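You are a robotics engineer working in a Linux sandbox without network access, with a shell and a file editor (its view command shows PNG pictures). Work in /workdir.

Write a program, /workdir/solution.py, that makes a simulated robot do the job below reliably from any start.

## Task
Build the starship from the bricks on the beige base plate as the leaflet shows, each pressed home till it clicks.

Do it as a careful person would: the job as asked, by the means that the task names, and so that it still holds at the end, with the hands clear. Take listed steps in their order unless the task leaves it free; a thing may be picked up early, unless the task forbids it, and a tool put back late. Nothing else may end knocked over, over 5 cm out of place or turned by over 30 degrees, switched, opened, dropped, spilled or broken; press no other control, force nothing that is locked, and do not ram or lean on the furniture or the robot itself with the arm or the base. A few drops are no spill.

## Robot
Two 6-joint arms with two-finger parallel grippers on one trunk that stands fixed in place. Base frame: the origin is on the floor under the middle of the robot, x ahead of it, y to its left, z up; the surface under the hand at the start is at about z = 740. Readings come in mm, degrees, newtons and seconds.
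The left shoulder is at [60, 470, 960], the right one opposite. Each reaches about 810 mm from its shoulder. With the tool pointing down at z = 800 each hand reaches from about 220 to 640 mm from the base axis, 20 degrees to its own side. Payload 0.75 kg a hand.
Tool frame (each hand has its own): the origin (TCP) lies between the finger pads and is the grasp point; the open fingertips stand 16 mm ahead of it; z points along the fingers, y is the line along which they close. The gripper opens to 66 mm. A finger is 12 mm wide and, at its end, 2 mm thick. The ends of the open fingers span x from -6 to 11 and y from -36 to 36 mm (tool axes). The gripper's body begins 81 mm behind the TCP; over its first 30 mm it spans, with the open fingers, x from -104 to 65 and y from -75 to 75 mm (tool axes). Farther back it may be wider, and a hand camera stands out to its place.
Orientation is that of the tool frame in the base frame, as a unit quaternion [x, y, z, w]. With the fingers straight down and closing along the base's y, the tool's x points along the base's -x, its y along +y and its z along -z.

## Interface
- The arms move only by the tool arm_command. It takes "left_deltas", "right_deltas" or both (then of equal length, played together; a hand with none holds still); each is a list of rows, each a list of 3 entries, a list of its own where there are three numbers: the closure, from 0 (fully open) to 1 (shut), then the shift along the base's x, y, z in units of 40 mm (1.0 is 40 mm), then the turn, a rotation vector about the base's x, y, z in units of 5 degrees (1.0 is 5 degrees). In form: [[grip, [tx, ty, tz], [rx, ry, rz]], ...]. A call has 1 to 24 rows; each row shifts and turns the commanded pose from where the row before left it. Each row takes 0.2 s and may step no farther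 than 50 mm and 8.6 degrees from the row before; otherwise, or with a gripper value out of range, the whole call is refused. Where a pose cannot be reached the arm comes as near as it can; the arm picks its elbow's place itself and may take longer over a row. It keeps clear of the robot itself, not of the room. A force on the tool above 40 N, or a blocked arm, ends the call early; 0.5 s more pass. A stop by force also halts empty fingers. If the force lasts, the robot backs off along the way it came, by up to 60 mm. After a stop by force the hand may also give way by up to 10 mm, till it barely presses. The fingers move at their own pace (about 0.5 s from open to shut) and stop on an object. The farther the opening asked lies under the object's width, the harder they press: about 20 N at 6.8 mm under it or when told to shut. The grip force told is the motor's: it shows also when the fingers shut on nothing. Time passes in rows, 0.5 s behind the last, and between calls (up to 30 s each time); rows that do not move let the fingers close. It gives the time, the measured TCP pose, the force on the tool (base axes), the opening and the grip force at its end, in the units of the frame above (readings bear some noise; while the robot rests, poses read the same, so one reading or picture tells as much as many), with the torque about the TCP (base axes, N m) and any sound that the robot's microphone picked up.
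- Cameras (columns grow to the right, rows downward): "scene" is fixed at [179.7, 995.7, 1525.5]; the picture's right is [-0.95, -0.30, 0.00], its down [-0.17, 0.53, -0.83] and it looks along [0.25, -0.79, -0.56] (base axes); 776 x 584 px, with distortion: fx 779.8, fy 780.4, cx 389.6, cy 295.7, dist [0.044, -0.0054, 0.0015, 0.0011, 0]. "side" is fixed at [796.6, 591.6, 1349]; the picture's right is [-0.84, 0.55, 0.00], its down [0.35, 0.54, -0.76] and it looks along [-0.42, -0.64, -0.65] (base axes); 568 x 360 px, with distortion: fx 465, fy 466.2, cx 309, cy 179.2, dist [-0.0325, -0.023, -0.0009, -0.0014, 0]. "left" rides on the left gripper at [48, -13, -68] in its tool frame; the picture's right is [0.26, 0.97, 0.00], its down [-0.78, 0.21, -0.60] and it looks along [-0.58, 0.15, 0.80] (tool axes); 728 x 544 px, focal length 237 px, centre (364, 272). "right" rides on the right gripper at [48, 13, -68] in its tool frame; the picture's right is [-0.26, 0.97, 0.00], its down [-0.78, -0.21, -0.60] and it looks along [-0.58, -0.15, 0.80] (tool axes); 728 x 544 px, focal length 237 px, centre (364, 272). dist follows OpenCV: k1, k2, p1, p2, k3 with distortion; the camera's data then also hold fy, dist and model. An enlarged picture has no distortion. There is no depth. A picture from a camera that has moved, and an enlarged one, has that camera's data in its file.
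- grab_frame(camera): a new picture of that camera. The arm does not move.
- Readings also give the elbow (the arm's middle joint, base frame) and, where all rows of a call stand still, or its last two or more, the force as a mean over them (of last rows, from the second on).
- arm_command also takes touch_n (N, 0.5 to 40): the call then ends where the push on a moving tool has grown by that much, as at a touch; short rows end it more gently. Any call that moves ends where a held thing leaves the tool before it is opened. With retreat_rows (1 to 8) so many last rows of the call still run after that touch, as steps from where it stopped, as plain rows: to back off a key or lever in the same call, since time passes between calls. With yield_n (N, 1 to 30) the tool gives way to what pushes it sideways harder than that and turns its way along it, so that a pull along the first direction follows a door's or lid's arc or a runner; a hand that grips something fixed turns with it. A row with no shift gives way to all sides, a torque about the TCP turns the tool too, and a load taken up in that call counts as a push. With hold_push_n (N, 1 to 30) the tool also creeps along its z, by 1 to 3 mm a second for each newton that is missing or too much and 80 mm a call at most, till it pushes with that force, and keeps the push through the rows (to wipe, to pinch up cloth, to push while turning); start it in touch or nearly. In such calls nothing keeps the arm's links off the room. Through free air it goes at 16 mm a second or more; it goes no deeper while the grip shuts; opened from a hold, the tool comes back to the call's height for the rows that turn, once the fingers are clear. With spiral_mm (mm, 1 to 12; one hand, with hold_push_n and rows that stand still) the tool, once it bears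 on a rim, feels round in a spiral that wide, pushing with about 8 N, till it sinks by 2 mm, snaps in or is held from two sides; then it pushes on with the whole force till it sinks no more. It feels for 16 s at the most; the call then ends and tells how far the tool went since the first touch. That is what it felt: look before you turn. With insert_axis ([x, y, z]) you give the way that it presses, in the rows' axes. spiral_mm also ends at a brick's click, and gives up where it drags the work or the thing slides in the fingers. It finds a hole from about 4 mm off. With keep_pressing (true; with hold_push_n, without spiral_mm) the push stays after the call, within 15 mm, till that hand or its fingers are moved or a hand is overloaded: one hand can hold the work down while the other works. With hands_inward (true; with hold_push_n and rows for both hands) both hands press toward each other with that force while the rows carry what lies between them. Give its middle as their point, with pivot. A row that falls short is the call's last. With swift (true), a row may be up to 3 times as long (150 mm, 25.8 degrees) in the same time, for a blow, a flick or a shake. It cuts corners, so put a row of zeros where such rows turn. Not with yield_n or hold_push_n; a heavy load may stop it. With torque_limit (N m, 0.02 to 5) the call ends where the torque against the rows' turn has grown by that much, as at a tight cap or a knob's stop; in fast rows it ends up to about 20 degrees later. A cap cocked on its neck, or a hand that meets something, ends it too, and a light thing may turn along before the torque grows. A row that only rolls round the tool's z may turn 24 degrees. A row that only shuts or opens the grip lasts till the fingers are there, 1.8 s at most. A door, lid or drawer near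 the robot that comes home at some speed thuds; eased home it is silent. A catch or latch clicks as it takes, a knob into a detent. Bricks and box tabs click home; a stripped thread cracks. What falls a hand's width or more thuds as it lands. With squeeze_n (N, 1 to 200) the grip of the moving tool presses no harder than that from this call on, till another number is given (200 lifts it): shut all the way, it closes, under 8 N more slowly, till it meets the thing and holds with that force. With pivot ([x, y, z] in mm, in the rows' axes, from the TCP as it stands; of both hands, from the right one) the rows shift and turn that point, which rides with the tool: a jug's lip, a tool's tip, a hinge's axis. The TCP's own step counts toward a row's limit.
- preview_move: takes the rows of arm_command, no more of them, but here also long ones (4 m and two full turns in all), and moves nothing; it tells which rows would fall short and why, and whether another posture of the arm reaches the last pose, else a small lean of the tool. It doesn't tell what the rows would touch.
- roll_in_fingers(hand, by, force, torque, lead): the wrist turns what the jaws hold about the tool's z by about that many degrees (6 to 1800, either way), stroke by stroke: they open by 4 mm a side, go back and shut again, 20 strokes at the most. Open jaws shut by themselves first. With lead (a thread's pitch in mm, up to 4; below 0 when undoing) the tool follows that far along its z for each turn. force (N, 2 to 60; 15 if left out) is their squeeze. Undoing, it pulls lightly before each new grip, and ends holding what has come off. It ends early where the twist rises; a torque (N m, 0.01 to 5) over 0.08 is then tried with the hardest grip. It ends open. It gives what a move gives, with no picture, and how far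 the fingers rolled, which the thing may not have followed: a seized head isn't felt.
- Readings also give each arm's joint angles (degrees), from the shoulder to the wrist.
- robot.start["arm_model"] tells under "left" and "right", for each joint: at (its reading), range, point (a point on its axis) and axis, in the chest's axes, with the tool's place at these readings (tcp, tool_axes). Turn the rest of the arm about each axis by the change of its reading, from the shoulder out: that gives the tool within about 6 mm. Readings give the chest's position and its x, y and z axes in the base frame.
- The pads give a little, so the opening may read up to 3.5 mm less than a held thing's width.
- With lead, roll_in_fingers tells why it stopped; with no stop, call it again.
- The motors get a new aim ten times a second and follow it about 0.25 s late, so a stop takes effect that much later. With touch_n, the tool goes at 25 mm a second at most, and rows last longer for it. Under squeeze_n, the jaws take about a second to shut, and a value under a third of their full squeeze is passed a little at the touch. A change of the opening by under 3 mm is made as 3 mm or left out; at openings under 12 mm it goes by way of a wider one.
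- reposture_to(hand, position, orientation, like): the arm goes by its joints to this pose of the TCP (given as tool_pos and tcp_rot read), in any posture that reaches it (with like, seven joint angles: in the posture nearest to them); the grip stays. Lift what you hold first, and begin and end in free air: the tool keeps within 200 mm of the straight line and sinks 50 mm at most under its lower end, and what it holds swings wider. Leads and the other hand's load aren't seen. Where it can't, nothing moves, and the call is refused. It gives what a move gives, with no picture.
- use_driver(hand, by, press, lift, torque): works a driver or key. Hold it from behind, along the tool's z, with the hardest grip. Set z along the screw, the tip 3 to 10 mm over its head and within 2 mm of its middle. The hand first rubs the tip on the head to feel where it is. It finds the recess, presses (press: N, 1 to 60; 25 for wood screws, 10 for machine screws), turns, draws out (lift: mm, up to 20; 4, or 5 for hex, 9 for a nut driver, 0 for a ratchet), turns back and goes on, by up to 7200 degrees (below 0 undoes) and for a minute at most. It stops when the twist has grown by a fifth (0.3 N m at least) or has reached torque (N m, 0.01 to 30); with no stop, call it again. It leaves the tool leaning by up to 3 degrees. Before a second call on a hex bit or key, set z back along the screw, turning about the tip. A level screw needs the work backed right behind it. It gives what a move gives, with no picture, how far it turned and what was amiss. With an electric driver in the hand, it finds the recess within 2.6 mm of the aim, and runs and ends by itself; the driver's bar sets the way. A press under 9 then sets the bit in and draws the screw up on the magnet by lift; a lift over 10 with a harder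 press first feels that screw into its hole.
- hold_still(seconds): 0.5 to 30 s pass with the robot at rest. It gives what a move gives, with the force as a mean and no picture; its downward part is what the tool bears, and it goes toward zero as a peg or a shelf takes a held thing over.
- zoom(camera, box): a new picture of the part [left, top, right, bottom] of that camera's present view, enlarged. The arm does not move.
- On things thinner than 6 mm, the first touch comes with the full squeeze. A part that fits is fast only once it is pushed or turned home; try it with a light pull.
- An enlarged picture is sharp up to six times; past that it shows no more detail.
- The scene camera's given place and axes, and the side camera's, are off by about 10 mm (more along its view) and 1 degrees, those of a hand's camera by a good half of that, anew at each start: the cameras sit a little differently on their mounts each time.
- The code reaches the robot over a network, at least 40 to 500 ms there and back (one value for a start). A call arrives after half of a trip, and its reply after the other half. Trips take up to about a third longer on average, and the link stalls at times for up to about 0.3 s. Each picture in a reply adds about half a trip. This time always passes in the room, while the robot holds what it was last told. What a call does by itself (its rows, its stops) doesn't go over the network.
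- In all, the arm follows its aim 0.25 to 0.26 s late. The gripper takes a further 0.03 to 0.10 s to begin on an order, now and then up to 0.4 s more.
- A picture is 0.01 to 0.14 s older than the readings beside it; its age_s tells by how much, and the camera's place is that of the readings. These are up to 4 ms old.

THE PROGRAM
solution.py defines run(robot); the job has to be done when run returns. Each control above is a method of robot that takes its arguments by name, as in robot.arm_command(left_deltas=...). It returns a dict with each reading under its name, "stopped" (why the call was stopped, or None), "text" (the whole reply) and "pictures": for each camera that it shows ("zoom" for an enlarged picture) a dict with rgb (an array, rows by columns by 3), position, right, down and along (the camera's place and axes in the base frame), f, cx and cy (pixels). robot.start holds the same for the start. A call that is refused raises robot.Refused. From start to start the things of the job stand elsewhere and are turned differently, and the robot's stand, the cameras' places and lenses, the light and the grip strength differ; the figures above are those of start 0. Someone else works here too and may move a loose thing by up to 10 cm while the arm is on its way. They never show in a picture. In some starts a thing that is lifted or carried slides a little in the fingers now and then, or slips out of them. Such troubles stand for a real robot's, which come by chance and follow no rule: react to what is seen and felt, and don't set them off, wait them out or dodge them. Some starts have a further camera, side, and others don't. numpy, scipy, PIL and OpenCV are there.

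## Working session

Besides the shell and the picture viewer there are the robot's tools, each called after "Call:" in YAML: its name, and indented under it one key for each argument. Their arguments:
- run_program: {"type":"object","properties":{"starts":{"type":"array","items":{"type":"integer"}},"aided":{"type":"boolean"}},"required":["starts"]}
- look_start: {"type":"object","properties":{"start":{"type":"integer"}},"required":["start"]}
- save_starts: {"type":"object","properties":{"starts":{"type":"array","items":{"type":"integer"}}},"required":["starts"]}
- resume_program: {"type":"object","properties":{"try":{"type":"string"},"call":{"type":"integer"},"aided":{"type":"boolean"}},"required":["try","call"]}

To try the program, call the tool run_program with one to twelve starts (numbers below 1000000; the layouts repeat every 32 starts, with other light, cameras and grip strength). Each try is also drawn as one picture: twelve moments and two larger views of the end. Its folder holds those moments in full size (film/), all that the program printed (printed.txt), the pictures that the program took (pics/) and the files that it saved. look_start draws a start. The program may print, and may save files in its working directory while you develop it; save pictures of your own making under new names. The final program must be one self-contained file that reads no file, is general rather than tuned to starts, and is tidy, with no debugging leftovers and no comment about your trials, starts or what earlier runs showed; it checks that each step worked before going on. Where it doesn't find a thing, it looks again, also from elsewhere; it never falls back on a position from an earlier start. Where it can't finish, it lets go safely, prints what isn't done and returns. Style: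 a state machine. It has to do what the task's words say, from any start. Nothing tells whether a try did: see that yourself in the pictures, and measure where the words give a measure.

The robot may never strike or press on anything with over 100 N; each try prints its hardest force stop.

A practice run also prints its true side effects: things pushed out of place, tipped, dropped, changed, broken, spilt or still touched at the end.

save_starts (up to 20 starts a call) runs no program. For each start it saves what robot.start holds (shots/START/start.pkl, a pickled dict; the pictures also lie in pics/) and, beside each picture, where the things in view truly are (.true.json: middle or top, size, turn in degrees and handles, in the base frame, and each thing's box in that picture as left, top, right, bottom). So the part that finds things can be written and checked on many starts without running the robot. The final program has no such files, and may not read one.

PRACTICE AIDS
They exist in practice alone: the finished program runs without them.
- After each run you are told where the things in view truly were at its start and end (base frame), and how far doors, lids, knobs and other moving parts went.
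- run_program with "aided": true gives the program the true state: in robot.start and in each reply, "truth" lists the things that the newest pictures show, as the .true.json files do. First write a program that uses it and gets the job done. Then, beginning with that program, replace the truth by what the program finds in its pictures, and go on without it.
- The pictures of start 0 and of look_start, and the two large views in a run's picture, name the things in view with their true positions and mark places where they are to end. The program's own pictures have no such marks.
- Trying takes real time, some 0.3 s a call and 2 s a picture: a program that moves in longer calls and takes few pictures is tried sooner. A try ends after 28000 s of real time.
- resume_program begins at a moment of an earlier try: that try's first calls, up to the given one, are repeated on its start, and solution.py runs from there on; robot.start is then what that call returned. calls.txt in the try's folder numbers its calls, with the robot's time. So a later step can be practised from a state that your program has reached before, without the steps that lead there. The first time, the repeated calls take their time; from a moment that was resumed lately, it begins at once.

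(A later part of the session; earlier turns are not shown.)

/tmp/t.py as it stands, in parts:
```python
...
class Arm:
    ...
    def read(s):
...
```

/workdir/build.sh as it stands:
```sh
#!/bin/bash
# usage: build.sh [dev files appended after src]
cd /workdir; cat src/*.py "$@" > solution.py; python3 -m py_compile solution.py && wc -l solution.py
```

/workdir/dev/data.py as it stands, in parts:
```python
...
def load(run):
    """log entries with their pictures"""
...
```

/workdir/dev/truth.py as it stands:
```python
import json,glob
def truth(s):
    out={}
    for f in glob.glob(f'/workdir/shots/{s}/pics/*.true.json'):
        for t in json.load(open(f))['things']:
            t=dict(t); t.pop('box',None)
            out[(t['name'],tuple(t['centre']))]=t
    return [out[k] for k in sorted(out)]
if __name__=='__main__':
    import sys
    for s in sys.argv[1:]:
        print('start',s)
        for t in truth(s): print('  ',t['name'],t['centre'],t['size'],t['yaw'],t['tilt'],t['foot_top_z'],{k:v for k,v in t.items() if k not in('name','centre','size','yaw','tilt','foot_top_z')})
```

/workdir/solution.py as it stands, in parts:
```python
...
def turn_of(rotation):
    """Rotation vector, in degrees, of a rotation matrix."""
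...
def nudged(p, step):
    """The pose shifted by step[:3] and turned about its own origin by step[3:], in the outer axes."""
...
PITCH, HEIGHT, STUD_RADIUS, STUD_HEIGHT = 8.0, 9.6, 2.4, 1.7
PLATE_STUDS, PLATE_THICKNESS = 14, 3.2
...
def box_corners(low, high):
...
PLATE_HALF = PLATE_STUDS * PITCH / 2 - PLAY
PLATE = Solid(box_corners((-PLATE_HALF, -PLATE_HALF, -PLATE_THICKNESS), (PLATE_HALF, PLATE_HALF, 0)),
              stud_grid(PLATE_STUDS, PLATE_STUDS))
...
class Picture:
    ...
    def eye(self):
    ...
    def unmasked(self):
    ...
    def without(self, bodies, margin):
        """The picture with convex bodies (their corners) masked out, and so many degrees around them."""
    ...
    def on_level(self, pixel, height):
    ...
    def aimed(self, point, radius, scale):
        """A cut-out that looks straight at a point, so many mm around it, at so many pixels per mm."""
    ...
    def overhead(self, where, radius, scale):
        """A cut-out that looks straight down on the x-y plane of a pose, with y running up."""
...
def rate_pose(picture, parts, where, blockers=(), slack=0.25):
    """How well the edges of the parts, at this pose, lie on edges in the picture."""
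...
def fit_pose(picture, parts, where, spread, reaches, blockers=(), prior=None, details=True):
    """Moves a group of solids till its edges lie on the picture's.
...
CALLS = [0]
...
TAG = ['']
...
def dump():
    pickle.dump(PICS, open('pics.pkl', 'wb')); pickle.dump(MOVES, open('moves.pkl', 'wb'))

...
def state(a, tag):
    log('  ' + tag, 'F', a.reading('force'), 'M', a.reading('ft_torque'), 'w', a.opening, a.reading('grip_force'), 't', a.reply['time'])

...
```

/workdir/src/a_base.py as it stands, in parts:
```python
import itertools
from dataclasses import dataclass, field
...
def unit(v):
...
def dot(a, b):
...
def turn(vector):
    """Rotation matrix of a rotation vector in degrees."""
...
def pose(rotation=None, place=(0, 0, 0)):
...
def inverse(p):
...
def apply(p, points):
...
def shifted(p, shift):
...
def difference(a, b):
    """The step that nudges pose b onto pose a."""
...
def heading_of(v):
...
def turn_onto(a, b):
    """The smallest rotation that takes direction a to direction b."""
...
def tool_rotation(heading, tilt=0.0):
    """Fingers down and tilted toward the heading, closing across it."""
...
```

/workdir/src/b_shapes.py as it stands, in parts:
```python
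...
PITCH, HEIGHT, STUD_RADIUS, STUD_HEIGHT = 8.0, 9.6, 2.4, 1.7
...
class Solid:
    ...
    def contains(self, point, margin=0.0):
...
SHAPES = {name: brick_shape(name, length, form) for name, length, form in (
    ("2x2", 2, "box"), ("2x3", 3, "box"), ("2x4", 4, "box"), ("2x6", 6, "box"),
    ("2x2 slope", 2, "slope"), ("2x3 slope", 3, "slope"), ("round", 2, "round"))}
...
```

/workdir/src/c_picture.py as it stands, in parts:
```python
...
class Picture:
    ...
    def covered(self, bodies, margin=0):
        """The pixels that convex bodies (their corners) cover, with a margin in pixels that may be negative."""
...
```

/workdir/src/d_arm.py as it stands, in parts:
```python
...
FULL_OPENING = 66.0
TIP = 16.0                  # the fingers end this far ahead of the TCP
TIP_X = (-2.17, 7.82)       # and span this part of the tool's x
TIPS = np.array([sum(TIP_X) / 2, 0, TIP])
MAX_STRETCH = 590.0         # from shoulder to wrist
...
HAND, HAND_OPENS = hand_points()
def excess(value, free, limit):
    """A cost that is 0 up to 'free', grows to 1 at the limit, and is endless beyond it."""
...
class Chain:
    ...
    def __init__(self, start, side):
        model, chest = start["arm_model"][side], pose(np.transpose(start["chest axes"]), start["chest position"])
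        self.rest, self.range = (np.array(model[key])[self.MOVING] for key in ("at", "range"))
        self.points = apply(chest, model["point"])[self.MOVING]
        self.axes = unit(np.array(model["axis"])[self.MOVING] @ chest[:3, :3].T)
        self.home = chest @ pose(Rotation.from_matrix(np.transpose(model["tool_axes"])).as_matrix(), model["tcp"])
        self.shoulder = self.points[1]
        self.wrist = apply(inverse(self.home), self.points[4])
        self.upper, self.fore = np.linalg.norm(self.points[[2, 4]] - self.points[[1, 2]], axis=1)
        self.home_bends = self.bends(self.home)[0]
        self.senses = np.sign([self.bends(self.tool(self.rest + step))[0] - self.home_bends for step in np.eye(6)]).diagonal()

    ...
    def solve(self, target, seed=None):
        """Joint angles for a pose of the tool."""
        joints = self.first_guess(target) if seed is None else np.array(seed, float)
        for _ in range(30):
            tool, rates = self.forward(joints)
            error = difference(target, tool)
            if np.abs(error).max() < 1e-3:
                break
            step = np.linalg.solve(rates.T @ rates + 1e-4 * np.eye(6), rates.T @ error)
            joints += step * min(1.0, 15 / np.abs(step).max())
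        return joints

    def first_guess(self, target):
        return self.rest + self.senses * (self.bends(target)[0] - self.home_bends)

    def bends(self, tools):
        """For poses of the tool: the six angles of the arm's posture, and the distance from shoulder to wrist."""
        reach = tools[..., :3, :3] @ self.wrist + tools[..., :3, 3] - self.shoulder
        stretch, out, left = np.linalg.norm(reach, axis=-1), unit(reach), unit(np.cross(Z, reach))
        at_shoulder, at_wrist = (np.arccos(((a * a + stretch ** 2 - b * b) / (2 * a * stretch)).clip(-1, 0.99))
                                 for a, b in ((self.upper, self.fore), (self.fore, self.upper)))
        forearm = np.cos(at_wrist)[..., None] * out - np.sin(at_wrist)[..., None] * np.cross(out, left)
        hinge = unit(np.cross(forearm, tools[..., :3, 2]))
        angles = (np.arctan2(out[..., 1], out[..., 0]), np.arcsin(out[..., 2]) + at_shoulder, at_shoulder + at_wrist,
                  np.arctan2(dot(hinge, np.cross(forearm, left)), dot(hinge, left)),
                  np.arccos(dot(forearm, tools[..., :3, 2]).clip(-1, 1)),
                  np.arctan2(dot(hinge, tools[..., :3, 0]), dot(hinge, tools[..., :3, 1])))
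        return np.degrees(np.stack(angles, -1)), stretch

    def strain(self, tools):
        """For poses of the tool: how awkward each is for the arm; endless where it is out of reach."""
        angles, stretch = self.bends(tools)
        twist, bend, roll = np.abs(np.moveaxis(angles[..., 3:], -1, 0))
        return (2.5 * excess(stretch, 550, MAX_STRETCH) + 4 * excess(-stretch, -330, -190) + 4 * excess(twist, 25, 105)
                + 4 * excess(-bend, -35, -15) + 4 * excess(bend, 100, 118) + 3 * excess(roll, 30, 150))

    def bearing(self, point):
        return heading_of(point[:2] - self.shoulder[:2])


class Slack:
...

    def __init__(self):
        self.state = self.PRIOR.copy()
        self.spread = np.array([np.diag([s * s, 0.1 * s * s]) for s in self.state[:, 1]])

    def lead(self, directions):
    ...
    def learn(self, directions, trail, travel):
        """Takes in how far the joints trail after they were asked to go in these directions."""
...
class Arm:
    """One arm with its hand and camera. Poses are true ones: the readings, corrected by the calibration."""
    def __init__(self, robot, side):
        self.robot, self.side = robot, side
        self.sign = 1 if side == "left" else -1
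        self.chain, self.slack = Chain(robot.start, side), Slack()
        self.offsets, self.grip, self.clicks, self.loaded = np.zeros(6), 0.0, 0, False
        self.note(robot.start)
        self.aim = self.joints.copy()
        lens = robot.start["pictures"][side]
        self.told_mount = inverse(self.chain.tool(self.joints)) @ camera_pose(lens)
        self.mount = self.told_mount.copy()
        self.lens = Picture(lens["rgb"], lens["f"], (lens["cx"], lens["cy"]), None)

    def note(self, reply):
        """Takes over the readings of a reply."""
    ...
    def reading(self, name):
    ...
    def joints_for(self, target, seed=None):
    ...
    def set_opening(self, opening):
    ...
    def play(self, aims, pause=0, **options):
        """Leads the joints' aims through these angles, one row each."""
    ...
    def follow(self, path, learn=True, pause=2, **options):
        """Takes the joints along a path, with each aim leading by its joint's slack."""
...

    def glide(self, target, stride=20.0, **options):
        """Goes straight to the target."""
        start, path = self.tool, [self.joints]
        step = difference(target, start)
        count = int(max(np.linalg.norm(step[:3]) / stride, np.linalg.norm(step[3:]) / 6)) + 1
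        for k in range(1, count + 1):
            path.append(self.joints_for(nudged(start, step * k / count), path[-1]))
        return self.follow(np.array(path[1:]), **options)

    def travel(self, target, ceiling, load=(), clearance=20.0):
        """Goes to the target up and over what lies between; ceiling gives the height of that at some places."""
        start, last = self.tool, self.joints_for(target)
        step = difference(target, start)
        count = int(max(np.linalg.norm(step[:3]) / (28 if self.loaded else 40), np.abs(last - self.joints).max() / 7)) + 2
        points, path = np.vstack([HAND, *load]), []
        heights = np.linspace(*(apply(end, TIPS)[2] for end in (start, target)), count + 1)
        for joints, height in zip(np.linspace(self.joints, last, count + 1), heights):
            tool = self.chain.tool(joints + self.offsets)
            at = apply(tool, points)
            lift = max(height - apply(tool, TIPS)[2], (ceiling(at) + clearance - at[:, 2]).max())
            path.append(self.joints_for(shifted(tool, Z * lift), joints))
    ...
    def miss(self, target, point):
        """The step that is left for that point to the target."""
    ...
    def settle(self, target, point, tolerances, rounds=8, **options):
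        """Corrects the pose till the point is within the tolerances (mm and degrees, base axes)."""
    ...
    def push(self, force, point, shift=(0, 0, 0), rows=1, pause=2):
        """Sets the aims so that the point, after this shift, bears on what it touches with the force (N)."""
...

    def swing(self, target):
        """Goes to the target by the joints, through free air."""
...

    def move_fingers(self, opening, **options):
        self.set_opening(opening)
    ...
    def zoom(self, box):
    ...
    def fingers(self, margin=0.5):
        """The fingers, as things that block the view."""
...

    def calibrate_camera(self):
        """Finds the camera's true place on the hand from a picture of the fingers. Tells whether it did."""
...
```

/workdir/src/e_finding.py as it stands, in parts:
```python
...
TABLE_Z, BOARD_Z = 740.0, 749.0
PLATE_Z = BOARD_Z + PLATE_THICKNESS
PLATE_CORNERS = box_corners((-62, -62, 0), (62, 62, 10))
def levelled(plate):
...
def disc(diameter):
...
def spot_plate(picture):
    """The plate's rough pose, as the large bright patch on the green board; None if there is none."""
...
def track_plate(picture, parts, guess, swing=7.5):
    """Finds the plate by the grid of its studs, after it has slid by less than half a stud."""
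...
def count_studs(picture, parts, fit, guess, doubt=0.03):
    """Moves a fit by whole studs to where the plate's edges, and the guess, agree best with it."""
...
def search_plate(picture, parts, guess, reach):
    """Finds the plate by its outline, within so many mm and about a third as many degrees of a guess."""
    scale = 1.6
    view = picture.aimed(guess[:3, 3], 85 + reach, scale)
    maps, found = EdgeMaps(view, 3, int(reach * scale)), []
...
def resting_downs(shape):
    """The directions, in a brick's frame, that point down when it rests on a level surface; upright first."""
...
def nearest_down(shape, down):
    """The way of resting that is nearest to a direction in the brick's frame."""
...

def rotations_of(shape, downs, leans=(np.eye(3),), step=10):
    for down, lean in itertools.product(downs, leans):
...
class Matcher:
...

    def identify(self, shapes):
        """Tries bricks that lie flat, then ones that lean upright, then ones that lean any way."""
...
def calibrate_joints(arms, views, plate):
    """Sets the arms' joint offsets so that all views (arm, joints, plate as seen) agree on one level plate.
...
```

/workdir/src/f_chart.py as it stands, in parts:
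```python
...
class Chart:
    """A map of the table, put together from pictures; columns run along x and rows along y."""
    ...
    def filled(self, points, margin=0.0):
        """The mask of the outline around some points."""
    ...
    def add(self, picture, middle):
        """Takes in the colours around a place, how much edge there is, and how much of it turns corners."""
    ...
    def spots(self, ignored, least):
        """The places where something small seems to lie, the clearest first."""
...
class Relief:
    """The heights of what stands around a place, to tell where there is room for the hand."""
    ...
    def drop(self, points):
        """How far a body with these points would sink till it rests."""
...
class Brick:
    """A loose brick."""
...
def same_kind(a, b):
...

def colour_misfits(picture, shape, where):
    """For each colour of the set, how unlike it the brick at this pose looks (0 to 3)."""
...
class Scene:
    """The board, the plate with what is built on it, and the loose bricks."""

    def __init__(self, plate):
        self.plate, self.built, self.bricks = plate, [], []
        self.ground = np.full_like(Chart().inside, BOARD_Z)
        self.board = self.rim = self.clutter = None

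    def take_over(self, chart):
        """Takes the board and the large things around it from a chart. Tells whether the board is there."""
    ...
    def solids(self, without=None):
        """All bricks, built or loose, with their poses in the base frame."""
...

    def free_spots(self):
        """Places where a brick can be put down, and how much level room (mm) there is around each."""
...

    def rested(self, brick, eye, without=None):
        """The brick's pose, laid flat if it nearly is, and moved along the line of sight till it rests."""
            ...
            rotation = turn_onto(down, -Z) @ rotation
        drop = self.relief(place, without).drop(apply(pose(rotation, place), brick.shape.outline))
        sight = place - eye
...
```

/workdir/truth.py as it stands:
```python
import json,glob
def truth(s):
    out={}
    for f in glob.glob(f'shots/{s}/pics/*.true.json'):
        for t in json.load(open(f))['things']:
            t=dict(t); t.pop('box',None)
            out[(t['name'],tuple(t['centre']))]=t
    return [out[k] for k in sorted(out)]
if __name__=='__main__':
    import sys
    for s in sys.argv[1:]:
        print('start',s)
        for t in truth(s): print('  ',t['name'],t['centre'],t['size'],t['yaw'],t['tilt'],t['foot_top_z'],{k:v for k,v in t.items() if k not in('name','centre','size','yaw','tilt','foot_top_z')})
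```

```bash
cd /workdir; python3 - <<'EOF'
p='src/d_arm.py'; s=open(p).read()
old=s[s.index("    def first_guess(self, target):"):s.index("    def bends(self, tools):")]
s=s.replace(old,'''    def joints_of(self, bends):
        return self.rest + self.senses * (bends - self.home_bends)

''')
s=s.replace("joints = self.first_guess(target) if seed","joints = self.joints_of(self.bends(target)[0]) if seed")
old=s[s.index("        twist, bend, roll = np.abs"):s.index("    def bearing(self, point):")]
s=s.replace(old,'''        twist, bend, roll = np.abs(np.moveaxis(angles[..., 3:], -1, 0))
        beyond = (np.abs(self.joints_of(angles) - self.range.mean(1)) - np.ptp(self.range, axis=1) / 2).max(-1)
        return (2.5 * excess(stretch, 550, MAX_STRETCH) + 4 * excess(-stretch, -330, -190) + 4 * excess(beyond, -20, -6)
                + 4 * excess(twist, 25, 105) + 4 * excess(-bend, -35, -15) + 3 * excess(roll, 30, 150))

''')
open(p,'w').write(s)
EOF
cat > src/g_plan.py <<'EOF'


# ---------------------------------------------------------------------------
# Choosing grips, and places to put a brick down. All choices are rated by costs.
# ---------------------------------------------------------------------------

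TILTS = np.arange(-35, 51, 5)
GRIP_HEIGHT = 3.8           # of the fingertips above the bottom of a brick that is to be pressed on
RELEASE_OPENING = 24.0
SET_DOWN, FLIP, TOUCHING, HOPELESS = 7.0, 14.0, 20.0, 100.0


def tips_pose(tilt):
    """The tool at heading 0, with the lowest corner of its tips at z = 0 and the pads' hold over the origin."""
    rotation = tool_rotation(0, tilt)
    tips = np.array([[x, 0, TIP] for x in TIP_X]) @ rotation.T
    return pose(rotation, [0.09 * tilt - tips[:, 0].mean(), 0, -tips[:, 2].min()])


TIPS_POSES = np.array([tips_pose(tilt) for tilt in TILTS])


def tilt_cost(tools):
    tilt = np.degrees(np.arccos((-tools[..., 2, 2]).clip(-1, 1)))
    return 0.04 * tilt + 0.0013 * tilt ** 2


def yawed(angles):
    return np.array([pose(turn(Z * angle)) for angle in angles])


def closing_axes(shape, down):
    """The axes along which a resting brick can be taken, each with its cost."""
    if shape.form == "round" and abs(down[2]) > 0.9:
        return [(turn(Z * angle) @ Y, 0.0) for angle in range(0, 180, 15)]
    if shape.form == "round":
        return [(unit(np.cross(down, Z)), 0.0), (Z, 2.0)]
    axes = [(Y, 0.0), (Z, 2.0)] + [(X, float(shape.length > 2))] * (shape.form == "box")
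    return [(axis, cost) for axis, cost in axes if abs(axis @ down) < 0.1]


@functools.lru_cache(64)
def grips_on(shape, down):
    """Ways to take a resting brick: the tool's pose in the brick's frame once it is held, the same while
    the open fingers come down (they may stand askew, and then turn the brick), the opening and a cost."""
    down, rows = np.array(down), []
    for (axis, cost), sign in itertools.product(closing_axes(shape, down), (1, -1)):
        frame = np.c_[np.cross(down, sign * axis), sign * axis, -down]
        low, high = (shape.extremes @ frame).min(0), (shape.extremes @ frame).max(0)
        middle = (np.r_[shape.studs.mean(0), 0] if axis is Z else shape.middle) @ frame
        base = pose(frame, frame @ (middle[0], (low[1] + high[1]) / 2, low[2]))
        heights = (2.2, GRIP_HEIGHT) if high[2] - low[2] < 13 else ((high[2] - low[2]) / 2 - 3.5,)
        offsets = [d for d in (0, 2, -2, 4.5, -4.5, 9, -9) if abs(d) < (high[0] - low[0]) / 2 - 3.5]
        twists = (0,) if shape.form == "round" or high[1] - low[1] > 20 else (0, 15, -15, 30, -30, 45, -45)
        for height, offset, twist in itertools.product(heights, offsets, twists):
            held, askew = (base @ pose(turn(Z * angle), (offset, 0, height)) @ TIPS_POSES for angle in (0, twist))
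            opening = (high[1] - low[1]) / np.cos(np.radians(twist)) + 10 * np.tan(np.radians(abs(twist))) + 9
            extra = cost + 0.15 * abs(offset) + 0.14 * abs(twist) + 0.004 * twist ** 2 + (height < 3)
            rows.append((held, askew, np.full(len(TILTS), opening), np.full(len(TILTS), extra)))
    return [np.concatenate(column) for column in zip(*rows)]


def roll_out(shape, downs):
    """What points down, in its own frame, once a brick that is let go with these pointing down has come to rest."""
    spokes = shape.extremes - shape.middle
    for _ in range(45):
        lowest = spokes[(downs @ spokes.T).argmax(-1)]
        downs = unit(downs - 0.05 * unit(lowest - downs * dot(lowest, downs)[..., None]))
    return downs


def flips_left(shape, downs):
    """How many times a brick that rests this way has to be turned over till it stands upright."""
    x, y, z = np.moveaxis(downs, -1, 0)
    if shape.form == "slope":
        return np.select([z < -0.9, x < -0.9, (x > 0.3) & (np.abs(y) < 0.5)], [0, 1, 1.4], 2)
    return np.select([z < -0.9, z < 0.5], [0, 1 + 0.1 * (shape.length - 2) * np.abs(x)], 2)


def tipping(shape, grips):
    """For grips (rotations) and each of the TILTS at which the brick may be let go: the flips that are left,
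    and the cost of that with the fall that the brick takes."""
    tilts = np.arange(TILTS[0] - 10, TILTS[-1] + 11, 5)
    downs = np.einsum("gij,tj->gti", grips, [tool_rotation(0, tilt).T @ -Z for tilt in tilts])
    rested = roll_out(shape, downs)
    flips = flips_left(shape, rested)
    risk = np.lib.stride_tricks.sliding_window_view(flips, 5, axis=1) @ [0.15, 0.25, 0.2, 0.25, 0.15]
    fall = np.degrees(np.arccos(dot(downs, rested).clip(-1, 1)))[:, 2:-2]
    return flips[:, 2:-2], FLIP * np.maximum(risk, flips[:, 2:-2]) + 0.1 * np.maximum(fall - 3, 0)


def with_room(costs, relief, tools, openings, keep):
    """The costs with what the hand's want of room adds; all but the best few are dropped."""
    chosen = np.argsort(costs)[:keep]
    chosen = chosen[costs[chosen] < HOPELESS]
    result = np.full(len(costs), np.inf)
    if len(chosen):
        result[chosen] = costs[chosen] + relief.costs(tools[chosen], np.broadcast_to(openings, len(costs))[chosen])
    return result


@dataclass
class Plan:
    """How a brick is taken, and for which part (None if it is only in the way)."""
    arm: Arm
    brick: Brick
    part: Part
    held: np.ndarray
    askew: np.ndarray
    opening: float
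    cost: float
    cramped: bool


class Planner:
    def __init__(self, scene, arms):
        self.scene, self.arms = scene, arms

    def plate_cost(self, plate):
        """How awkward the parts that are still to come are to reach with the plate at this pose."""
        cells = np.array([plate @ shifted(part.cell, Z * (GRIP_HEIGHT - HEIGHT / 2))
                          for part in LEAFLET if part not in self.scene.built])
        tools = cells[:, None] @ (yawed((0, 180))[:, None] @ TIPS_POSES[TILTS <= 45]).reshape(-1, 4, 4)
        costs = np.min([arm.chain.strain(tools) for arm in self.arms], axis=0) + 3 * tilt_cost(tools)
        return (costs.min(1).clip(max=TOUCHING) ** 2).mean() ** 0.5

    def placing(self, arm, grips, part):
        """For each grip, the cost of pressing the part on with it, and the brick's pose on the plate."""
        shape, plate = part.shape, levelled(self.scene.plate)
        tips = grips[:, :3] @ np.array([[x, 0, TIP, 1] for x in TIP_X]).T
        tilt = np.degrees(np.arctan2(-grips[:, 2, 0], -grips[:, 2, 2]))
        hold = tips.mean(2) + 0.09 * tilt[:, None] * np.cross(Z, grips[:, :3, 1]) - shape.middle
        quality = (np.square(tips[:, 2].min(1) + HEIGHT / 2 - GRIP_HEIGHT) + 0.15 * dot(hold[:, :2], hold[:, :2])
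                   + np.square(grips[:, 2, 1] / 0.05) + np.square(grips[:, 0, 1] / 0.05) * (shape.symmetry < 4))
        cells = part.cell @ yawed(range(0, 360, 360 // shape.symmetry))
        tools = (plate @ cells[:, None] @ grips).reshape(-1, 4, 4)
        costs = np.tile(quality, len(cells)) + arm.chain.strain(tools) + 3 * tilt_cost(tools)
        costs = with_room(costs, self.scene.relief(tools[0, :3, 3]), tools, RELEASE_OPENING, 500).reshape(len(cells), -1)
        return costs.min(0), cells[costs.argmin(0)]

    def picking(self, brick, part, at_hand=None):
        """The best way to take a brick: to press it on at once, or to put it down in a better attitude."""
        shape = brick.shape
        held, askew, openings, extra = grips_on(shape, tuple(nearest_down(shape, -brick.pose[2, :3]).round(6)))
        tools, relief = brick.pose @ askew, self.scene.relief(brick.pose[:3, 3], brick)
        distinct, index = np.unique(held.round(4), axis=0, return_inverse=True)
        rotations, which = np.unique(distinct[:, :3, :3], axis=0, return_inverse=True)
        set_down = SET_DOWN + 4 * brick.moves + (tipping(shape, rotations)[1] + tilt_cost(TIPS_POSES)).min(1)[which.ravel()]
        for failed in brick.failed:
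            extra = extra + 8 * np.exp(4 * (dot(tools[:, :3, :3], failed[:3, :3]).sum(1) - 3))
        if at_hand is not None:
            extra = extra + 2 * np.minimum(3 - dot(tools[:, :3, :3], at_hand.tool[:3, :3]).sum(1), 0.3) ** 0.5
        plans = []
        for arm in self.arms:
            after = set_down
            if part is not None:
                after = np.minimum(set_down + self.least_placing(part), self.placing(arm, distinct, part)[0])
            costs = extra + after[index.ravel()] + arm.chain.strain(tools) + tilt_cost(tools) + (at_hand not in (None, arm))
            with_hand = with_room(costs, relief, tools, openings, 1200)
            k = with_hand.argmin()
            plans.append(Plan(arm, brick, part, held[k], askew[k], openings[k], with_hand[k],
                              with_hand[k] > costs[k] + TOUCHING))
        return min(plans, key=lambda plan: plan.cost)

    def good_grips(self, part):
        """For each arm, the best few grips with which it can press a part on, and their costs."""
        grips = np.unique(grips_on(part.shape, (0, 0, -1))[0].round(4), axis=0)
        for arm in self.arms:
            costs = self.placing(arm, grips, part)[0]
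            order = np.argsort(costs)
            best = order[np.unique(grips[order, :3, :3].round(2), axis=0, return_index=True)[1]]
            best = best[costs[best] < min(costs.min() + 6, HOPELESS)]
            if len(best):
                yield arm, grips[best], costs[best]

    def least_placing(self, part):
        return min([costs.min() for _, _, costs in self.good_grips(part)], default=HOPELESS / 2)

    def outlook(self, part, places, yaws):
        """The cost of taking an upright brick from these places, at these yaws, and pressing it on."""
        result = np.full((len(places), len(yaws)), HOPELESS / 2)
        for arm, grips, costs in self.good_grips(part):
            tools = np.tile(yawed(yaws)[:, None] @ grips, (len(places), 1, 1, 1, 1))
            tools[..., :3, 3] += places[:, None, None] + Z * HEIGHT / 2
            result = np.minimum(result, (costs + arm.chain.strain(tools) + tilt_cost(tools)).min(2))
        return result

    def setting_down(self, arm, brick, held, part):
        """The best way to put down a brick that sits in the hand like this: its cost and the tool's pose."""
        shape, yaws = brick.shape, np.arange(0, 360, 15)
        places, room = self.scene.free_spots()
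        costs = (0.15 * np.maximum(shape.high[0] + 28 - room, 0) + 1000 * (room < shape.high[0] + 8)
                 + 0.004 * np.linalg.norm(places - arm.tool[:3, 3], axis=1) + 1.5 * (places[:, 2] < BOARD_Z)
                 + 0.006 * np.abs(places[:, 1]) + 1000 * (np.linalg.norm(places - arm.chain.shoulder, axis=1) > 720))
        chosen = np.argsort(costs)[:200]
        places, costs = places[chosen], costs[chosen]
        flips, tip_costs = (column[0] for column in tipping(shape, inverse(held)[None, :3, :3]))
        outlook = np.zeros((len(places), len(yaws))) if part is None else self.outlook(part, places, yaws)
        tools, totals = [], []
        for k in np.argsort(tip_costs + tilt_cost(TIPS_POSES))[:4]:
            level = pose(tool_rotation(0, TILTS[k]))
            lowest = min(apply(level @ held, shape.extremes)[:, 2].min(), apply(level, HAND)[:, 2].min() - 1.2)
            tool = np.tile(yawed(yaws) @ shifted(level, -np.r_[(level @ held)[:2, 3], lowest]), (len(places), 1, 1, 1))
            tool[..., :3, 3] += places[:, None]
            rotation = (level @ held)[:3, :3]
            yaw = heading_of((turn_onto(rotation[:, 2], Z) @ rotation)[:, 0])
            later = outlook.min(1, keepdims=True) if flips[k] else np.roll(outlook, -round(yaw / 15), axis=1)
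            tools.append(tool.reshape(-1, 4, 4))
            totals.append((costs[:, None] + later + tip_costs[k] + arm.chain.strain(tool) + tilt_cost(tool)).ravel())
        tools, totals = np.concatenate(tools), np.concatenate(totals)
        best = np.argsort(totals)[:30]
        totals = [totals[k] + self.scene.relief(tools[k, :3, 3]).costs(tools[k, None], arm.opening + 12)[0] for k in best]
        return SET_DOWN + 4 * brick.moves + min(totals), tools[best[np.argmin(totals)]]
EOF
sed -i 's/^import itertools$/import functools\nimport itertools\nfrom collections import Counter/' src/a_base.py
cat > dev/p1.py <<'EOF'
from env import *
def shape_of(name):
    if 'round' in name: return SHAPES['round']
    return SHAPES['2x%d' % {'two': 2, 'three': 3, 'four': 4, 'six': 6}[name.split('-by-')[1].split()[0]] + (' slope' if 'slope' in name else '')]
class R: pass
def world(s):
    r=R(); r.start=pickle.load(open(f'/workdir/shots/{s}/start.pkl','rb')); arms=[Arm(r,k) for k in ('left','right')]
    T=truth(s); tp=[t for t in T if 'base' in t['name']][0]
    S=Scene(pose(turn(Z*tp['yaw']),(*tp['centre'][:2],PLATE_Z)))
    S.board,S.rim,S.clutter,S.ground,S.board_corners,sh=pickle.load(open(f'/tmp/scene{s}.pkl','rb'))
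    for t in T:
        if 'base' in t['name']: continue
        q=shape_of(t['name']); col='dark grey' if 'dark' in t['name'] else t['name'].split()[0]
        down={90:Y,180:Z,140:resting_downs(q)[-1]}.get(t['tilt'],-Z)
        b=Brick(col,q,pose(turn(Z*t['yaw'])@turn_onto(down,-Z),t['centre']))
        b.pose[2,3]-=S.relief(b.pose[:3,3]).drop(apply(b.pose,q.outline)); S.bricks.append(b)
    return arms,S
def tl(T): return np.degrees(np.arctan2(-T[2,0],-T[2,2]))
if __name__=='__main__':
  for s in map(int,sys.argv[1:]):
    arms,S=world(s); P=Planner(S,arms)
    c=[P.plate_cost(S.plate@y) for y in yawed((0,90,180,270))]; S.plate=S.plate@yawed((0,90,180,270))[np.argmin(c)]
    print('start',s,np.array(c),S.plate[:3,3])
    for part in LEAFLET:
        B=[b for b in S.bricks if same_kind(b,part)]; line=''
        for n in range(6):
            if not B: break
            t=time.time(); plan=min((P.picking(b,part) for b in B),key=lambda p:p.cost); t1=time.time()-t
            b=plan.brick; a=plan.arm; tool=b.pose@plan.askew
            line+=' | %s %.1f%s tilt %d tw %d'%(a.side[0],plan.cost,'!'*int(plan.cramped),tl(tool),np.linalg.norm(difference(plan.held,plan.askew)[3:]))
            if not np.isfinite(plan.cost): break
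            a.joints=a.joints_for(tool); a.opening=15; S.bricks.remove(b)
            pc=P.placing(a,plan.held[None],part)[0][0]; t=time.time(); sc,T=P.setting_down(a,b,inverse(plan.held),part); t2=time.time()-t
            line+=' place %.1f set %.1f (%.1f %.1fs)'%(pc,sc,t1,t2)
            if pc<sc: break
            W=T@inverse(plan.held); d=nearest_down(b.shape,roll_out(b.shape,-W[2,:3]))
            b.pose=pose(turn_onto(W[:3,:3]@d,-Z)@W[:3,:3],W[:3,3]); b.pose[2,3]-=S.relief(b.pose[:3,3]).drop(apply(b.pose,b.shape.outline)); S.bricks.append(b); b.moves+=1
            line+=' -> %s t%d flips %.1f'%(b.pose[:2,3].round(),tl(T),flips_left(b.shape,d))
        S.built.append(part)
        if line: print('%2d %-10s'%(part.step,part.shape.name),line)
EOF
cd dev; python3 p1.py 1 9 13
```

```text
start 1 [4.72 4.25 3.79 3.29] [451.   19.  752.2]
 2 2x4         | l 3.7 tilt 5 tw 0 place 2.8 set 11.5 (0.5 0.5s)
 2 2x4         | l 6.5 tilt 14 tw 0 place 4.6 set 13.9 (0.2 0.6s)
 3 2x3 slope   | l 36.7 tilt 40 tw 45 place 13.1 set 19.5 (0.1 0.5s)
 4 2x4         | r 3.1 tilt 5 tw 0 place 2.9 set 11.3 (0.6 0.7s)
 4 2x4         | r 7.7 tilt 0 tw 0 place inf set 14.9 (0.2 0.5s) -> [370. -44.] t0 flips 0.0 | l 3.9 tilt 10 tw 0 place 1.7 set 13.0 (0.2 0.5s)
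 5 2x2 slope   | l 11.2 tilt 20 tw 0 place 9.1 set 16.7 (0.3 0.4s)
 5 2x2 slope   | l 5.7 tilt 14 tw 0 place 2.8 set 10.3 (0.1 0.4s)
 6 2x6         | r 4.0 tilt 10 tw 0 place 3.4 set 12.0 (0.5 0.5s)
 6 2x6         | l 1.7 tilt 5 tw 0 place 1.2 set 9.6 (0.2 0.6s)
 7 2x3         | r 11.1 tilt 0 tw 0 place inf set 15.9 (0.2 0.5s) -> [382. -68.] t0 flips 0.0 | l 6.7 tilt 20 tw 0 place 4.5 set 18.7 (0.2 0.5s)
 7 2x2         | l 4.5 tilt -5 tw 0 place 3.9 set 12.7 (0.3 0.7s)
 8 2x2 slope   | l 41.7 tilt 14 tw 14 place inf set 35.7 (0.1 0.5s) -> [382. 112.] t-35 flips 1.0 | l 24.1 tilt 15 tw 0 place inf set 26.2 (0.2 0.4s) -> [382. 160.] t-35 flips 0.0 | l 7.4 tilt 14 tw 0 place 5.9 set 23.7 (0.1 0.5s)
 9 round       | r 6.4 tilt 14 tw 0 place 3.6 set 11.2 (0.7 0.6s)
 9 round       | l 1.8 tilt 0 tw 0 place 1.1 set 9.9 (0.3 1.1s)
10 2x4         | l 4.2 tilt 10 tw 0 place 2.5 set 11.3 (0.3 0.5s)
start 9 [0.75 0.14 0.26 0.44] [ 471.  -144.   752.2]
 2 2x4         | r 0.0 tilt 0 tw 0 place 0.0 set 8.8 (0.4 0.4s)
 2 2x4         | r 0.5 tilt 0 tw 0 place 0.0 set 9.4 (0.2 0.4s)
 3 2x3 slope   | r 0.6 tilt 0 tw 0 place 0.4 set 8.5 (0.2 0.5s)
 4 2x4         | r 0.1 tilt 0 tw 0 place 0.0 set 8.7 (0.4 0.5s)
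 4 2x4         | r 8.9 tilt 20 tw 0 place 4.1 set 9.3 (0.2 0.5s)
 5 2x2 slope   | l 9.7 tilt 10 tw 0 place inf set 9.1 (0.3 0.4s) -> [370.  -8.] t10 flips 0.0 | r 0.9 tilt 0 tw 0 place 0.0 set 11.6 (0.3 0.4s)
 5 2x2 slope   | r 74.6! tilt -34 tw 0 place inf set 20.9 (0.2 0.5s) -> [406. -56.] t50 flips 0.0 | r 0.4 tilt 0 tw 0 place 0.2 set 11.6 (0.2 0.5s)
 6 2x6         | l 13.1 tilt 29 tw 0 place inf set 10.5 (0.4 0.5s) -> [406. -32.] t25 flips 0.0 | r 1.1 tilt 0 tw 0 place 0.2 set 12.5 (0.5 0.4s)
 6 2x6         | r 14.7 tilt 29 tw 0 place inf set 11.1 (0.2 0.5s) -> [406. -44.] t20 flips 0.0 | r 0.5 tilt 0 tw 0 place 0.1 set 12.4 (0.3 0.5s)
 7 2x3         | r 0.4 tilt 0 tw 0 place 0.0 set 9.3 (0.2 0.5s)
 7 2x2         | l 10.0 tilt 0 tw 0 place inf set 11.9 (0.3 0.5s) -> [370.  -8.] t5 flips 0.0 | r 3.7 tilt 0 tw 0 place 2.9 set 14.4 (0.3 0.6s)
 8 2x2 slope   | r 0.9 tilt 0 tw 0 place 0.0 set 7.9 (0.2 0.5s)
 9 round       | l 10.3 tilt 10 tw 0 place inf set 11.2 (0.6 0.5s) -> [370.  -8.] t10 flips 0.0 | r 3.0 tilt 0 tw 0 place 2.2 set 13.9 (0.6 0.5s)
 9 round       | r 11.3 tilt 19 tw 0 place 13.9 set 10.6 (0.3 0.6s) -> [406. -56.] t14 flips 0.0 | r 1.7 tilt 0 tw 0 place 1.4 set 12.8 (0.4 0.6s)
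10 2x4         | r 0.0 tilt 0 tw 0 place 0.0 set 7.5 (0.2 0.5s)
start 13 [3.16 3.68 1.89 5.17] [467.  -60.  752.2]
 2 2x4         | r 1.1 tilt 0 tw 0 place 0.8 set 9.2 (0.4 0.4s)
 2 2x4         | l 59.3 tilt 39 tw 45 place inf set 37.5 (0.1 0.5s) -> [382.  16.] t-35 flips 1.2 | l 21.7 tilt 0 tw 0 place inf set 22.9 (0.2 0.5s) -> [382.   4.] t29 flips 0.0 | r 2.8 tilt 9 tw 0 place 2.1 set 19.1 (0.3 0.5s)
 3 2x3 slope   | r 6.6 tilt 14 tw 0 place 3.8 set 13.8 (0.1 0.5s)
 4 2x4         | r 2.9 tilt 10 tw 0 place 2.0 set 11.2 (0.4 0.4s)
 4 2x4         | r 6.2 tilt 14 tw 0 place 2.7 set 8.9 (0.2 0.5s)
 5 2x2 slope   | r 5.5 tilt 10 tw 0 place 4.0 set 12.8 (0.3 0.5s)
 5 2x2 slope   | l 7.7 tilt 0 tw 0 place inf set 11.0 (0.2 0.5s) -> [370.   4.] t0 flips 0.0 | r 1.4 tilt 5 tw 0 place 0.7 set 12.6 (0.2 0.5s)
 6 2x6         | l 9.7 tilt 0 tw 0 place inf set 12.8 (0.4 0.5s) -> [382.  16.] t5 flips 0.0 | r 3.1 tilt 9 tw 0 place 2.3 set 15.6 (0.5 0.5s)
 6 2x6         | r 30.1 tilt -25 tw 0 place inf set 31.1 (0.2 0.5s) -> [ 406. -164.] t45 flips 1.0 | r 20.1 tilt -30 tw 0 place inf set 19.0 (0.2 0.5s) -> [ 514. -188.] t29 flips 0.0 | r 0.4 tilt 0 tw 0 place 0.3 set 16.6 (0.2 0.5s)
 7 2x3         | r 2.5 tilt 5 tw 0 place 2.1 set 11.2 (0.2 0.5s)
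 7 2x2         | l 10.0 tilt 0 tw 0 place inf set 12.3 (0.2 0.5s) -> [382.  28.] t0 flips 0.0 | r 4.6 tilt 14 tw 0 place 3.3 set 15.8 (0.3 0.5s)
 8 2x2 slope   | l 10.5 tilt 0 tw 0 place inf set 12.7 (0.1 0.5s) -> [382.  28.] t0 flips 0.0 | r 4.0 tilt 14 tw 0 place 3.0 set 15.7 (0.2 0.5s)
 9 round       | r 4.9 tilt 5 tw 0 place 2.0 set 11.1 (0.6 0.6s)
 9 round       | l 8.3 tilt 0 tw 0 place inf set 10.5 (0.4 1.0s) -> [382.   4.] t5 flips 0.0 | r 2.4 tilt 4 tw 0 place 1.3 set 13.1 (0.4 1.0s)
10 2x4         | l 17.9 tilt 35 tw 14 place inf set 12.7 (0.2 0.5s) -> [382.   4.] t20 flips 0.0 | r 1.9 tilt 5 tw 0 place 0.8 set 13.5 (0.3 0.5s)
```

```bash
cd /workdir; cat > src/h_build.py <<'EOF'


# ---------------------------------------------------------------------------
# The state machine
# ---------------------------------------------------------------------------

TIME_LIMIT = 6000.0
CELLS = [np.array([x, y, BOARD_Z]) for y, xs in ((-450, (320, 480, 640)), (-150, (640, 480, 320)),
                                                 (150, (320, 480, 640)), (450, (640, 480, 320))) for x in xs]
BOTTOM = -Z * HEIGHT / 2
ENGAGED = 1.0               # how high a brick stands on its studs once they have entered it


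def around(point, half_x, half_y):
    return point + box_corners((-half_x, -half_y, 0), (half_x, half_y, 0))


def backed_off(tool, distance):
    """The tool raised square to the line along which its fingers close."""
    return shifted(tool, distance * unit(Z - tool[:3, 1] * tool[2, 1]))


@dataclass
class Seat:
    """How a brick stands to its place on the plate."""
    height: float
    riding: np.ndarray      # its offset, if it rides on the studs
    misfit: float           # its offset, if they have entered it
    yaw: float
    tilt: float


class Builder:
    """Each state is a method that returns the next state:

    calibrate_cameras > calibrate_arms > survey > identify > choose > inspect > grasp > weigh, then either
    set_down > choose, or approach > land > rub > press > release > verify (> tamp > verify) > choose.
    What is missing or dropped leads to search > survey; the last part, or the last try, leads to finish.
    """

    def __init__(self, robot):
        self.robot = robot
        self.arms = [Arm(robot, side) for side in ("left", "right")]
        self.arm, self.scene = self.arms[0], Scene()
        self.planner = Planner(self.scene, self.arms)
        self.tries = Counter()
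        self.cells, self.spots, self.last_place = CELLS, [], None
        self.home = self.plan = self.correction = self.held = self.cell = self.seat = self.touched_at = None
        self.clicks = self.landing_height = 0

    def run(self):
        state = self.calibrate_cameras
        while state is not None:
            try:
                state = state()
            except Dropped:
                state = self.dropped
            if state is not None and self.arm.reply["time"] > TIME_LIMIT:
                state = self.finish

    def again(self, name, limit):
        """Counts a try; tells whether it is within the limit."""
        self.tries[name] += 1
        return self.tries[name] <= limit

    # ---- Moving and looking ----

    def travel(self, target):
        load = [apply(self.held, self.plan.brick.shape.extremes)] if self.arm.loaded else []
        return any(self.arm.travel(target, self.scene.ceiling, load, clearance) for clearance in (20.0, 60.0))

    def park(self):
        target = pose(tool_rotation(0), (300, 400 * self.arm.sign, 980))
        if self.arm.tool[2, 3] < 900:
            self.travel(target)
        self.arm.swing(target)

    def use(self, arm):
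        if arm is not self.arm:
            self.park()
            self.arm = arm

    def nearest_arm(self, point):
        return min(self.arms, key=lambda arm: np.linalg.norm(point - arm.chain.shoulder) - 15 * (arm is self.arm))

    def face(self, point, distance, tilt=12, swing=0.0):
        """Takes the hand camera to where it sees a point from this distance, clear of the fingers."""
        arm, tools = self.arm, []
        for angle in range(tilt, 56, 3):
            rotation = tool_rotation(arm.chain.bearing(point) + swing, angle)
            tools.append(pose(rotation, point - rotation @ (distance * turn(-Y * 12) @ Z + arm.mount[:3, 3])))
        if not arm.loaded:
            arm.set_opening(FULL_OPENING)
        self.travel(tools[(arm.chain.strain(np.array(tools)).clip(max=HOPELESS) + 0.3 * np.arange(len(tools))).argmin()])

    def look(self, points):
        """A picture around the points, without the brick in the hand."""
        picture = self.arm.look(points)
        if self.arm.loaded:
            picture = picture.without([apply(self.arm.tool @ self.held, self.plan.brick.shape.extremes)], 0.5)
        return picture

    def find_plate(self):
        """Looks for the plate near its last place, then farther off. Returns the picture that shows it, or None."""
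        scene = self.scene
        for distance, reach, swing in ((210, 25, 0), (330, 110, 0), (330, 110, -35), (330, 110, 35)):
            self.face(scene.plate[:3, 3], distance, swing=swing)
            picture = self.look(around(scene.plate[:3, 3], 70 + reach, 70 + reach))
            fit = search_plate(picture, scene.parts(), levelled(scene.plate), reach)
            if fit.share > 0.5 and fit.outline > 0.5:
                if np.linalg.norm(difference(fit.pose, scene.plate)[:2]) > 30:
                    self.home = levelled(fit.pose)
                scene.plate = fit.pose
                return picture
        return None

    def track(self, picture, guess, wide):
        """Follows the plate in a picture from close by; a wide one shows enough of it to count studs."""
        parts = self.scene.parts()
        fit = track_plate(picture, parts, guess)
        if wide:
            fit = count_studs(picture, parts, fit, guess)
        if fit.share < 0.55 or (wide and fit.outline < 0.55):
            fit = max(fit, search_plate(picture, parts, guess, 20 if wide else 10), key=lambda f: f.score)
        if fit.share > 0.42:
            self.scene.plate = fit.pose
        return fit.share > 0.42

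    def measure_hold(self, picture, guesses):
        """Finds how the brick sits in the fingers."""
        tool, brick = self.arm.tool, self.plan.brick
        steps = [np.zeros(6)] + [sign * step for step in np.diag([2.5, 0, 2.5, 0, 8, 0])[[0, 2, 4]] for sign in (1, -1)]
        fits = []
        for step, guess in itertools.product(steps, guesses):
            fits.append(fit_brick(picture.unmasked(), brick, tool @ nudged(guess, step), self.arm.fingers()))
            if len(guesses) == 1 and fits[0].share > brick.share - 0.06:
                break
        fit = max(fits, key=lambda f: f.score)
        if fit.share > 0.4:
            self.held, brick.share = inverse(tool) @ fit.pose, fit.share
        return fit.share > 0.4

    def measure_seat(self, where, eye):
        """A picture tells depth less well than the rest, so the brick is taken along the line of sight."""
        into = inverse(self.scene.plate @ self.cell)
        bottom = apply(into @ where, BOTTOM) - BOTTOM
        sight = bottom + BOTTOM - apply(into, eye)
        riding, engaged = ((bottom - sight * (bottom[2] - height) / sight[2]) * (1, 1, 0) for height in (STUD_HEIGHT, ENGAGED))
        angles = turn_of((into @ where)[:3, :3])
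        self.seat = Seat(bottom[2], into[:3, :3].T @ riding, np.linalg.norm(engaged), angles[2], np.linalg.norm(angles[:2]))

    def watch(self, wide=False):
        """Measures the held brick against its place on the plate, in one picture."""
        arm, shape, guess = self.arm, self.plan.brick.shape, self.scene.plate
        brick_at = arm.tool @ self.held
        if self.touched_at is not None:
            guess = shifted(guess, (brick_at[:3, 3] - self.touched_at) * (0.5, 0.5, 0))
        near = pose(turn(Z * heading_of(-arm.tool[:3, 0])), apply(guess @ self.cell, BOTTOM))
        region = apply(guess, PLATE_CORNERS) if wide else apply(near, box_corners((-40, -40, 0), (25, 40, 0)))
        picture = arm.look(np.vstack([region, apply(brick_at, 1.2 * shape.corners)]))
        in_hand = self.measure_hold(picture, [self.held])
        brick_at = arm.tool @ self.held
        tracked = self.track(picture.without([apply(brick_at, shape.extremes)], 0.5), guess, wide)
        self.measure_seat(brick_at, picture.eye)
        self.touched_at = brick_at[:3, 3] if self.seat.height < 3 else None
        return in_hand and tracked

    def over_cell(self, lift, aside=0.0):
        """The tool's pose with the brick so far above the studs, and so far aside from the part that it abuts."""
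        shift = aside * self.scene.away_from_neighbour(self.plan.part) + Z * (STUD_HEIGHT + lift)
        return self.scene.plate @ shifted(self.cell, shift) @ inverse(self.held)

    def let_go(self, opening, rise=40.0):
        arm = self.arm
        arm.loaded = False
        arm.move_fingers(min(opening, FULL_OPENING))
        arm.glide(backed_off(arm.tool, rise), stride=10, learn=False)

    def note_brick(self, picture, spot, reach, known=None):
        """Puts the brick that a picture shows near a spot on record, in place of the known one. Returns it or None."""
        scene = self.scene
        brick = scene.identify(picture, spot, reach, known)
        if known in scene.bricks:
            scene.bricks.remove(known)
        if brick is None:
            self.last_place = spot
            return None
        if known is not None:
            brick.moves, brick.failed = known.moves, known.failed
        seen, brick.pose = brick.pose, scene.rested(brick, picture.eye)
        self.correction = seen[:3, 3] - brick.pose[:3, 3]
        scene.bricks.append(brick)
        return brick

    def note_released(self):
        """Looks where the brick lies that the hand has just let go."""
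        brick = self.plan.brick
        brick.moves += 1
        place = brick.pose[:3, 3]
        found = self.note_brick(self.arm.look(around(place, 50, 50)), place, 20, brick)
        return self.choose if found else self.search

    # ---- States: getting to know the robot and the table ----

    def calibrate_cameras(self):
        for self.arm in self.arms:
            self.park()
        for self.arm in self.arms:
            for heading in (0, 40, -40):
                self.arm.swing(pose(tool_rotation(heading, 0.4 * abs(heading)), (300, 400 * self.arm.sign, 980)))
                if self.arm.calibrate_camera():
                    break
        return self.calibrate_arms

    def calibrate_arms(self):
        """Both arms look at the plate from several sides; their joint readings are corrected to agree."""
        if not self.again("calibrate", 4):
            return self.finish
        scene, views, misfits = self.scene, [], []
        scene.plate, turned = None, 20 * (self.tries["calibrate"] - 1)
        for arm in sorted(self.arms, key=lambda arm: arm is not self.arm):
            self.use(arm)
            arm.set_opening(FULL_OPENING)
            self.travel(pose(tool_rotation((turned - 30) * arm.sign, 10), (430 - 2 * turned, 100 * arm.sign, 1030)))
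            spotted = spot_plate(arm.zoom([0, 0, *arm.lens.size]))
            if spotted is not None and scene.plate is not None:
                spotted = max(spotted @ yawed((0, 90, 180, 270)), key=lambda p: p[:3, 0] @ scene.plate[:3, 0])
            scene.plate = scene.plate if spotted is None else spotted
            if scene.plate is None:
                return self.calibrate_arms
            for distance, tilt, swing in ((290, 0, 0), (210, 10, -40), (210, 10, 40), (240, 30, 0), (180, -10, 0)):
                reach = 20 if sum(view[0] is arm for view in views) > 1 else 40
                self.face(scene.plate[:3, 3], distance, tilt, swing)
                picture = arm.look(apply(scene.plate, PLATE_CORNERS * (0.9 + reach / 100)))
                fit = search_plate(picture, scene.parts(), scene.plate, reach)
                if fit.share > 0.5:
                    views.append((arm, arm.joints, inverse(picture.camera) @ fit.pose))
                    scene.plate, misfits = calibrate_joints(self.arms, views, scene.plate)
        if min(sum(view[0] is arm for view in views) for arm in self.arms) < 3 or np.median(misfits) > 3.5:
            return self.calibrate_arms
        return self.survey

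    def survey(self):
        """Charts the table, or a part of it, and marks the spots where something small lies."""
        scene, chart, searches = self.scene, Chart(), self.tries["search"]
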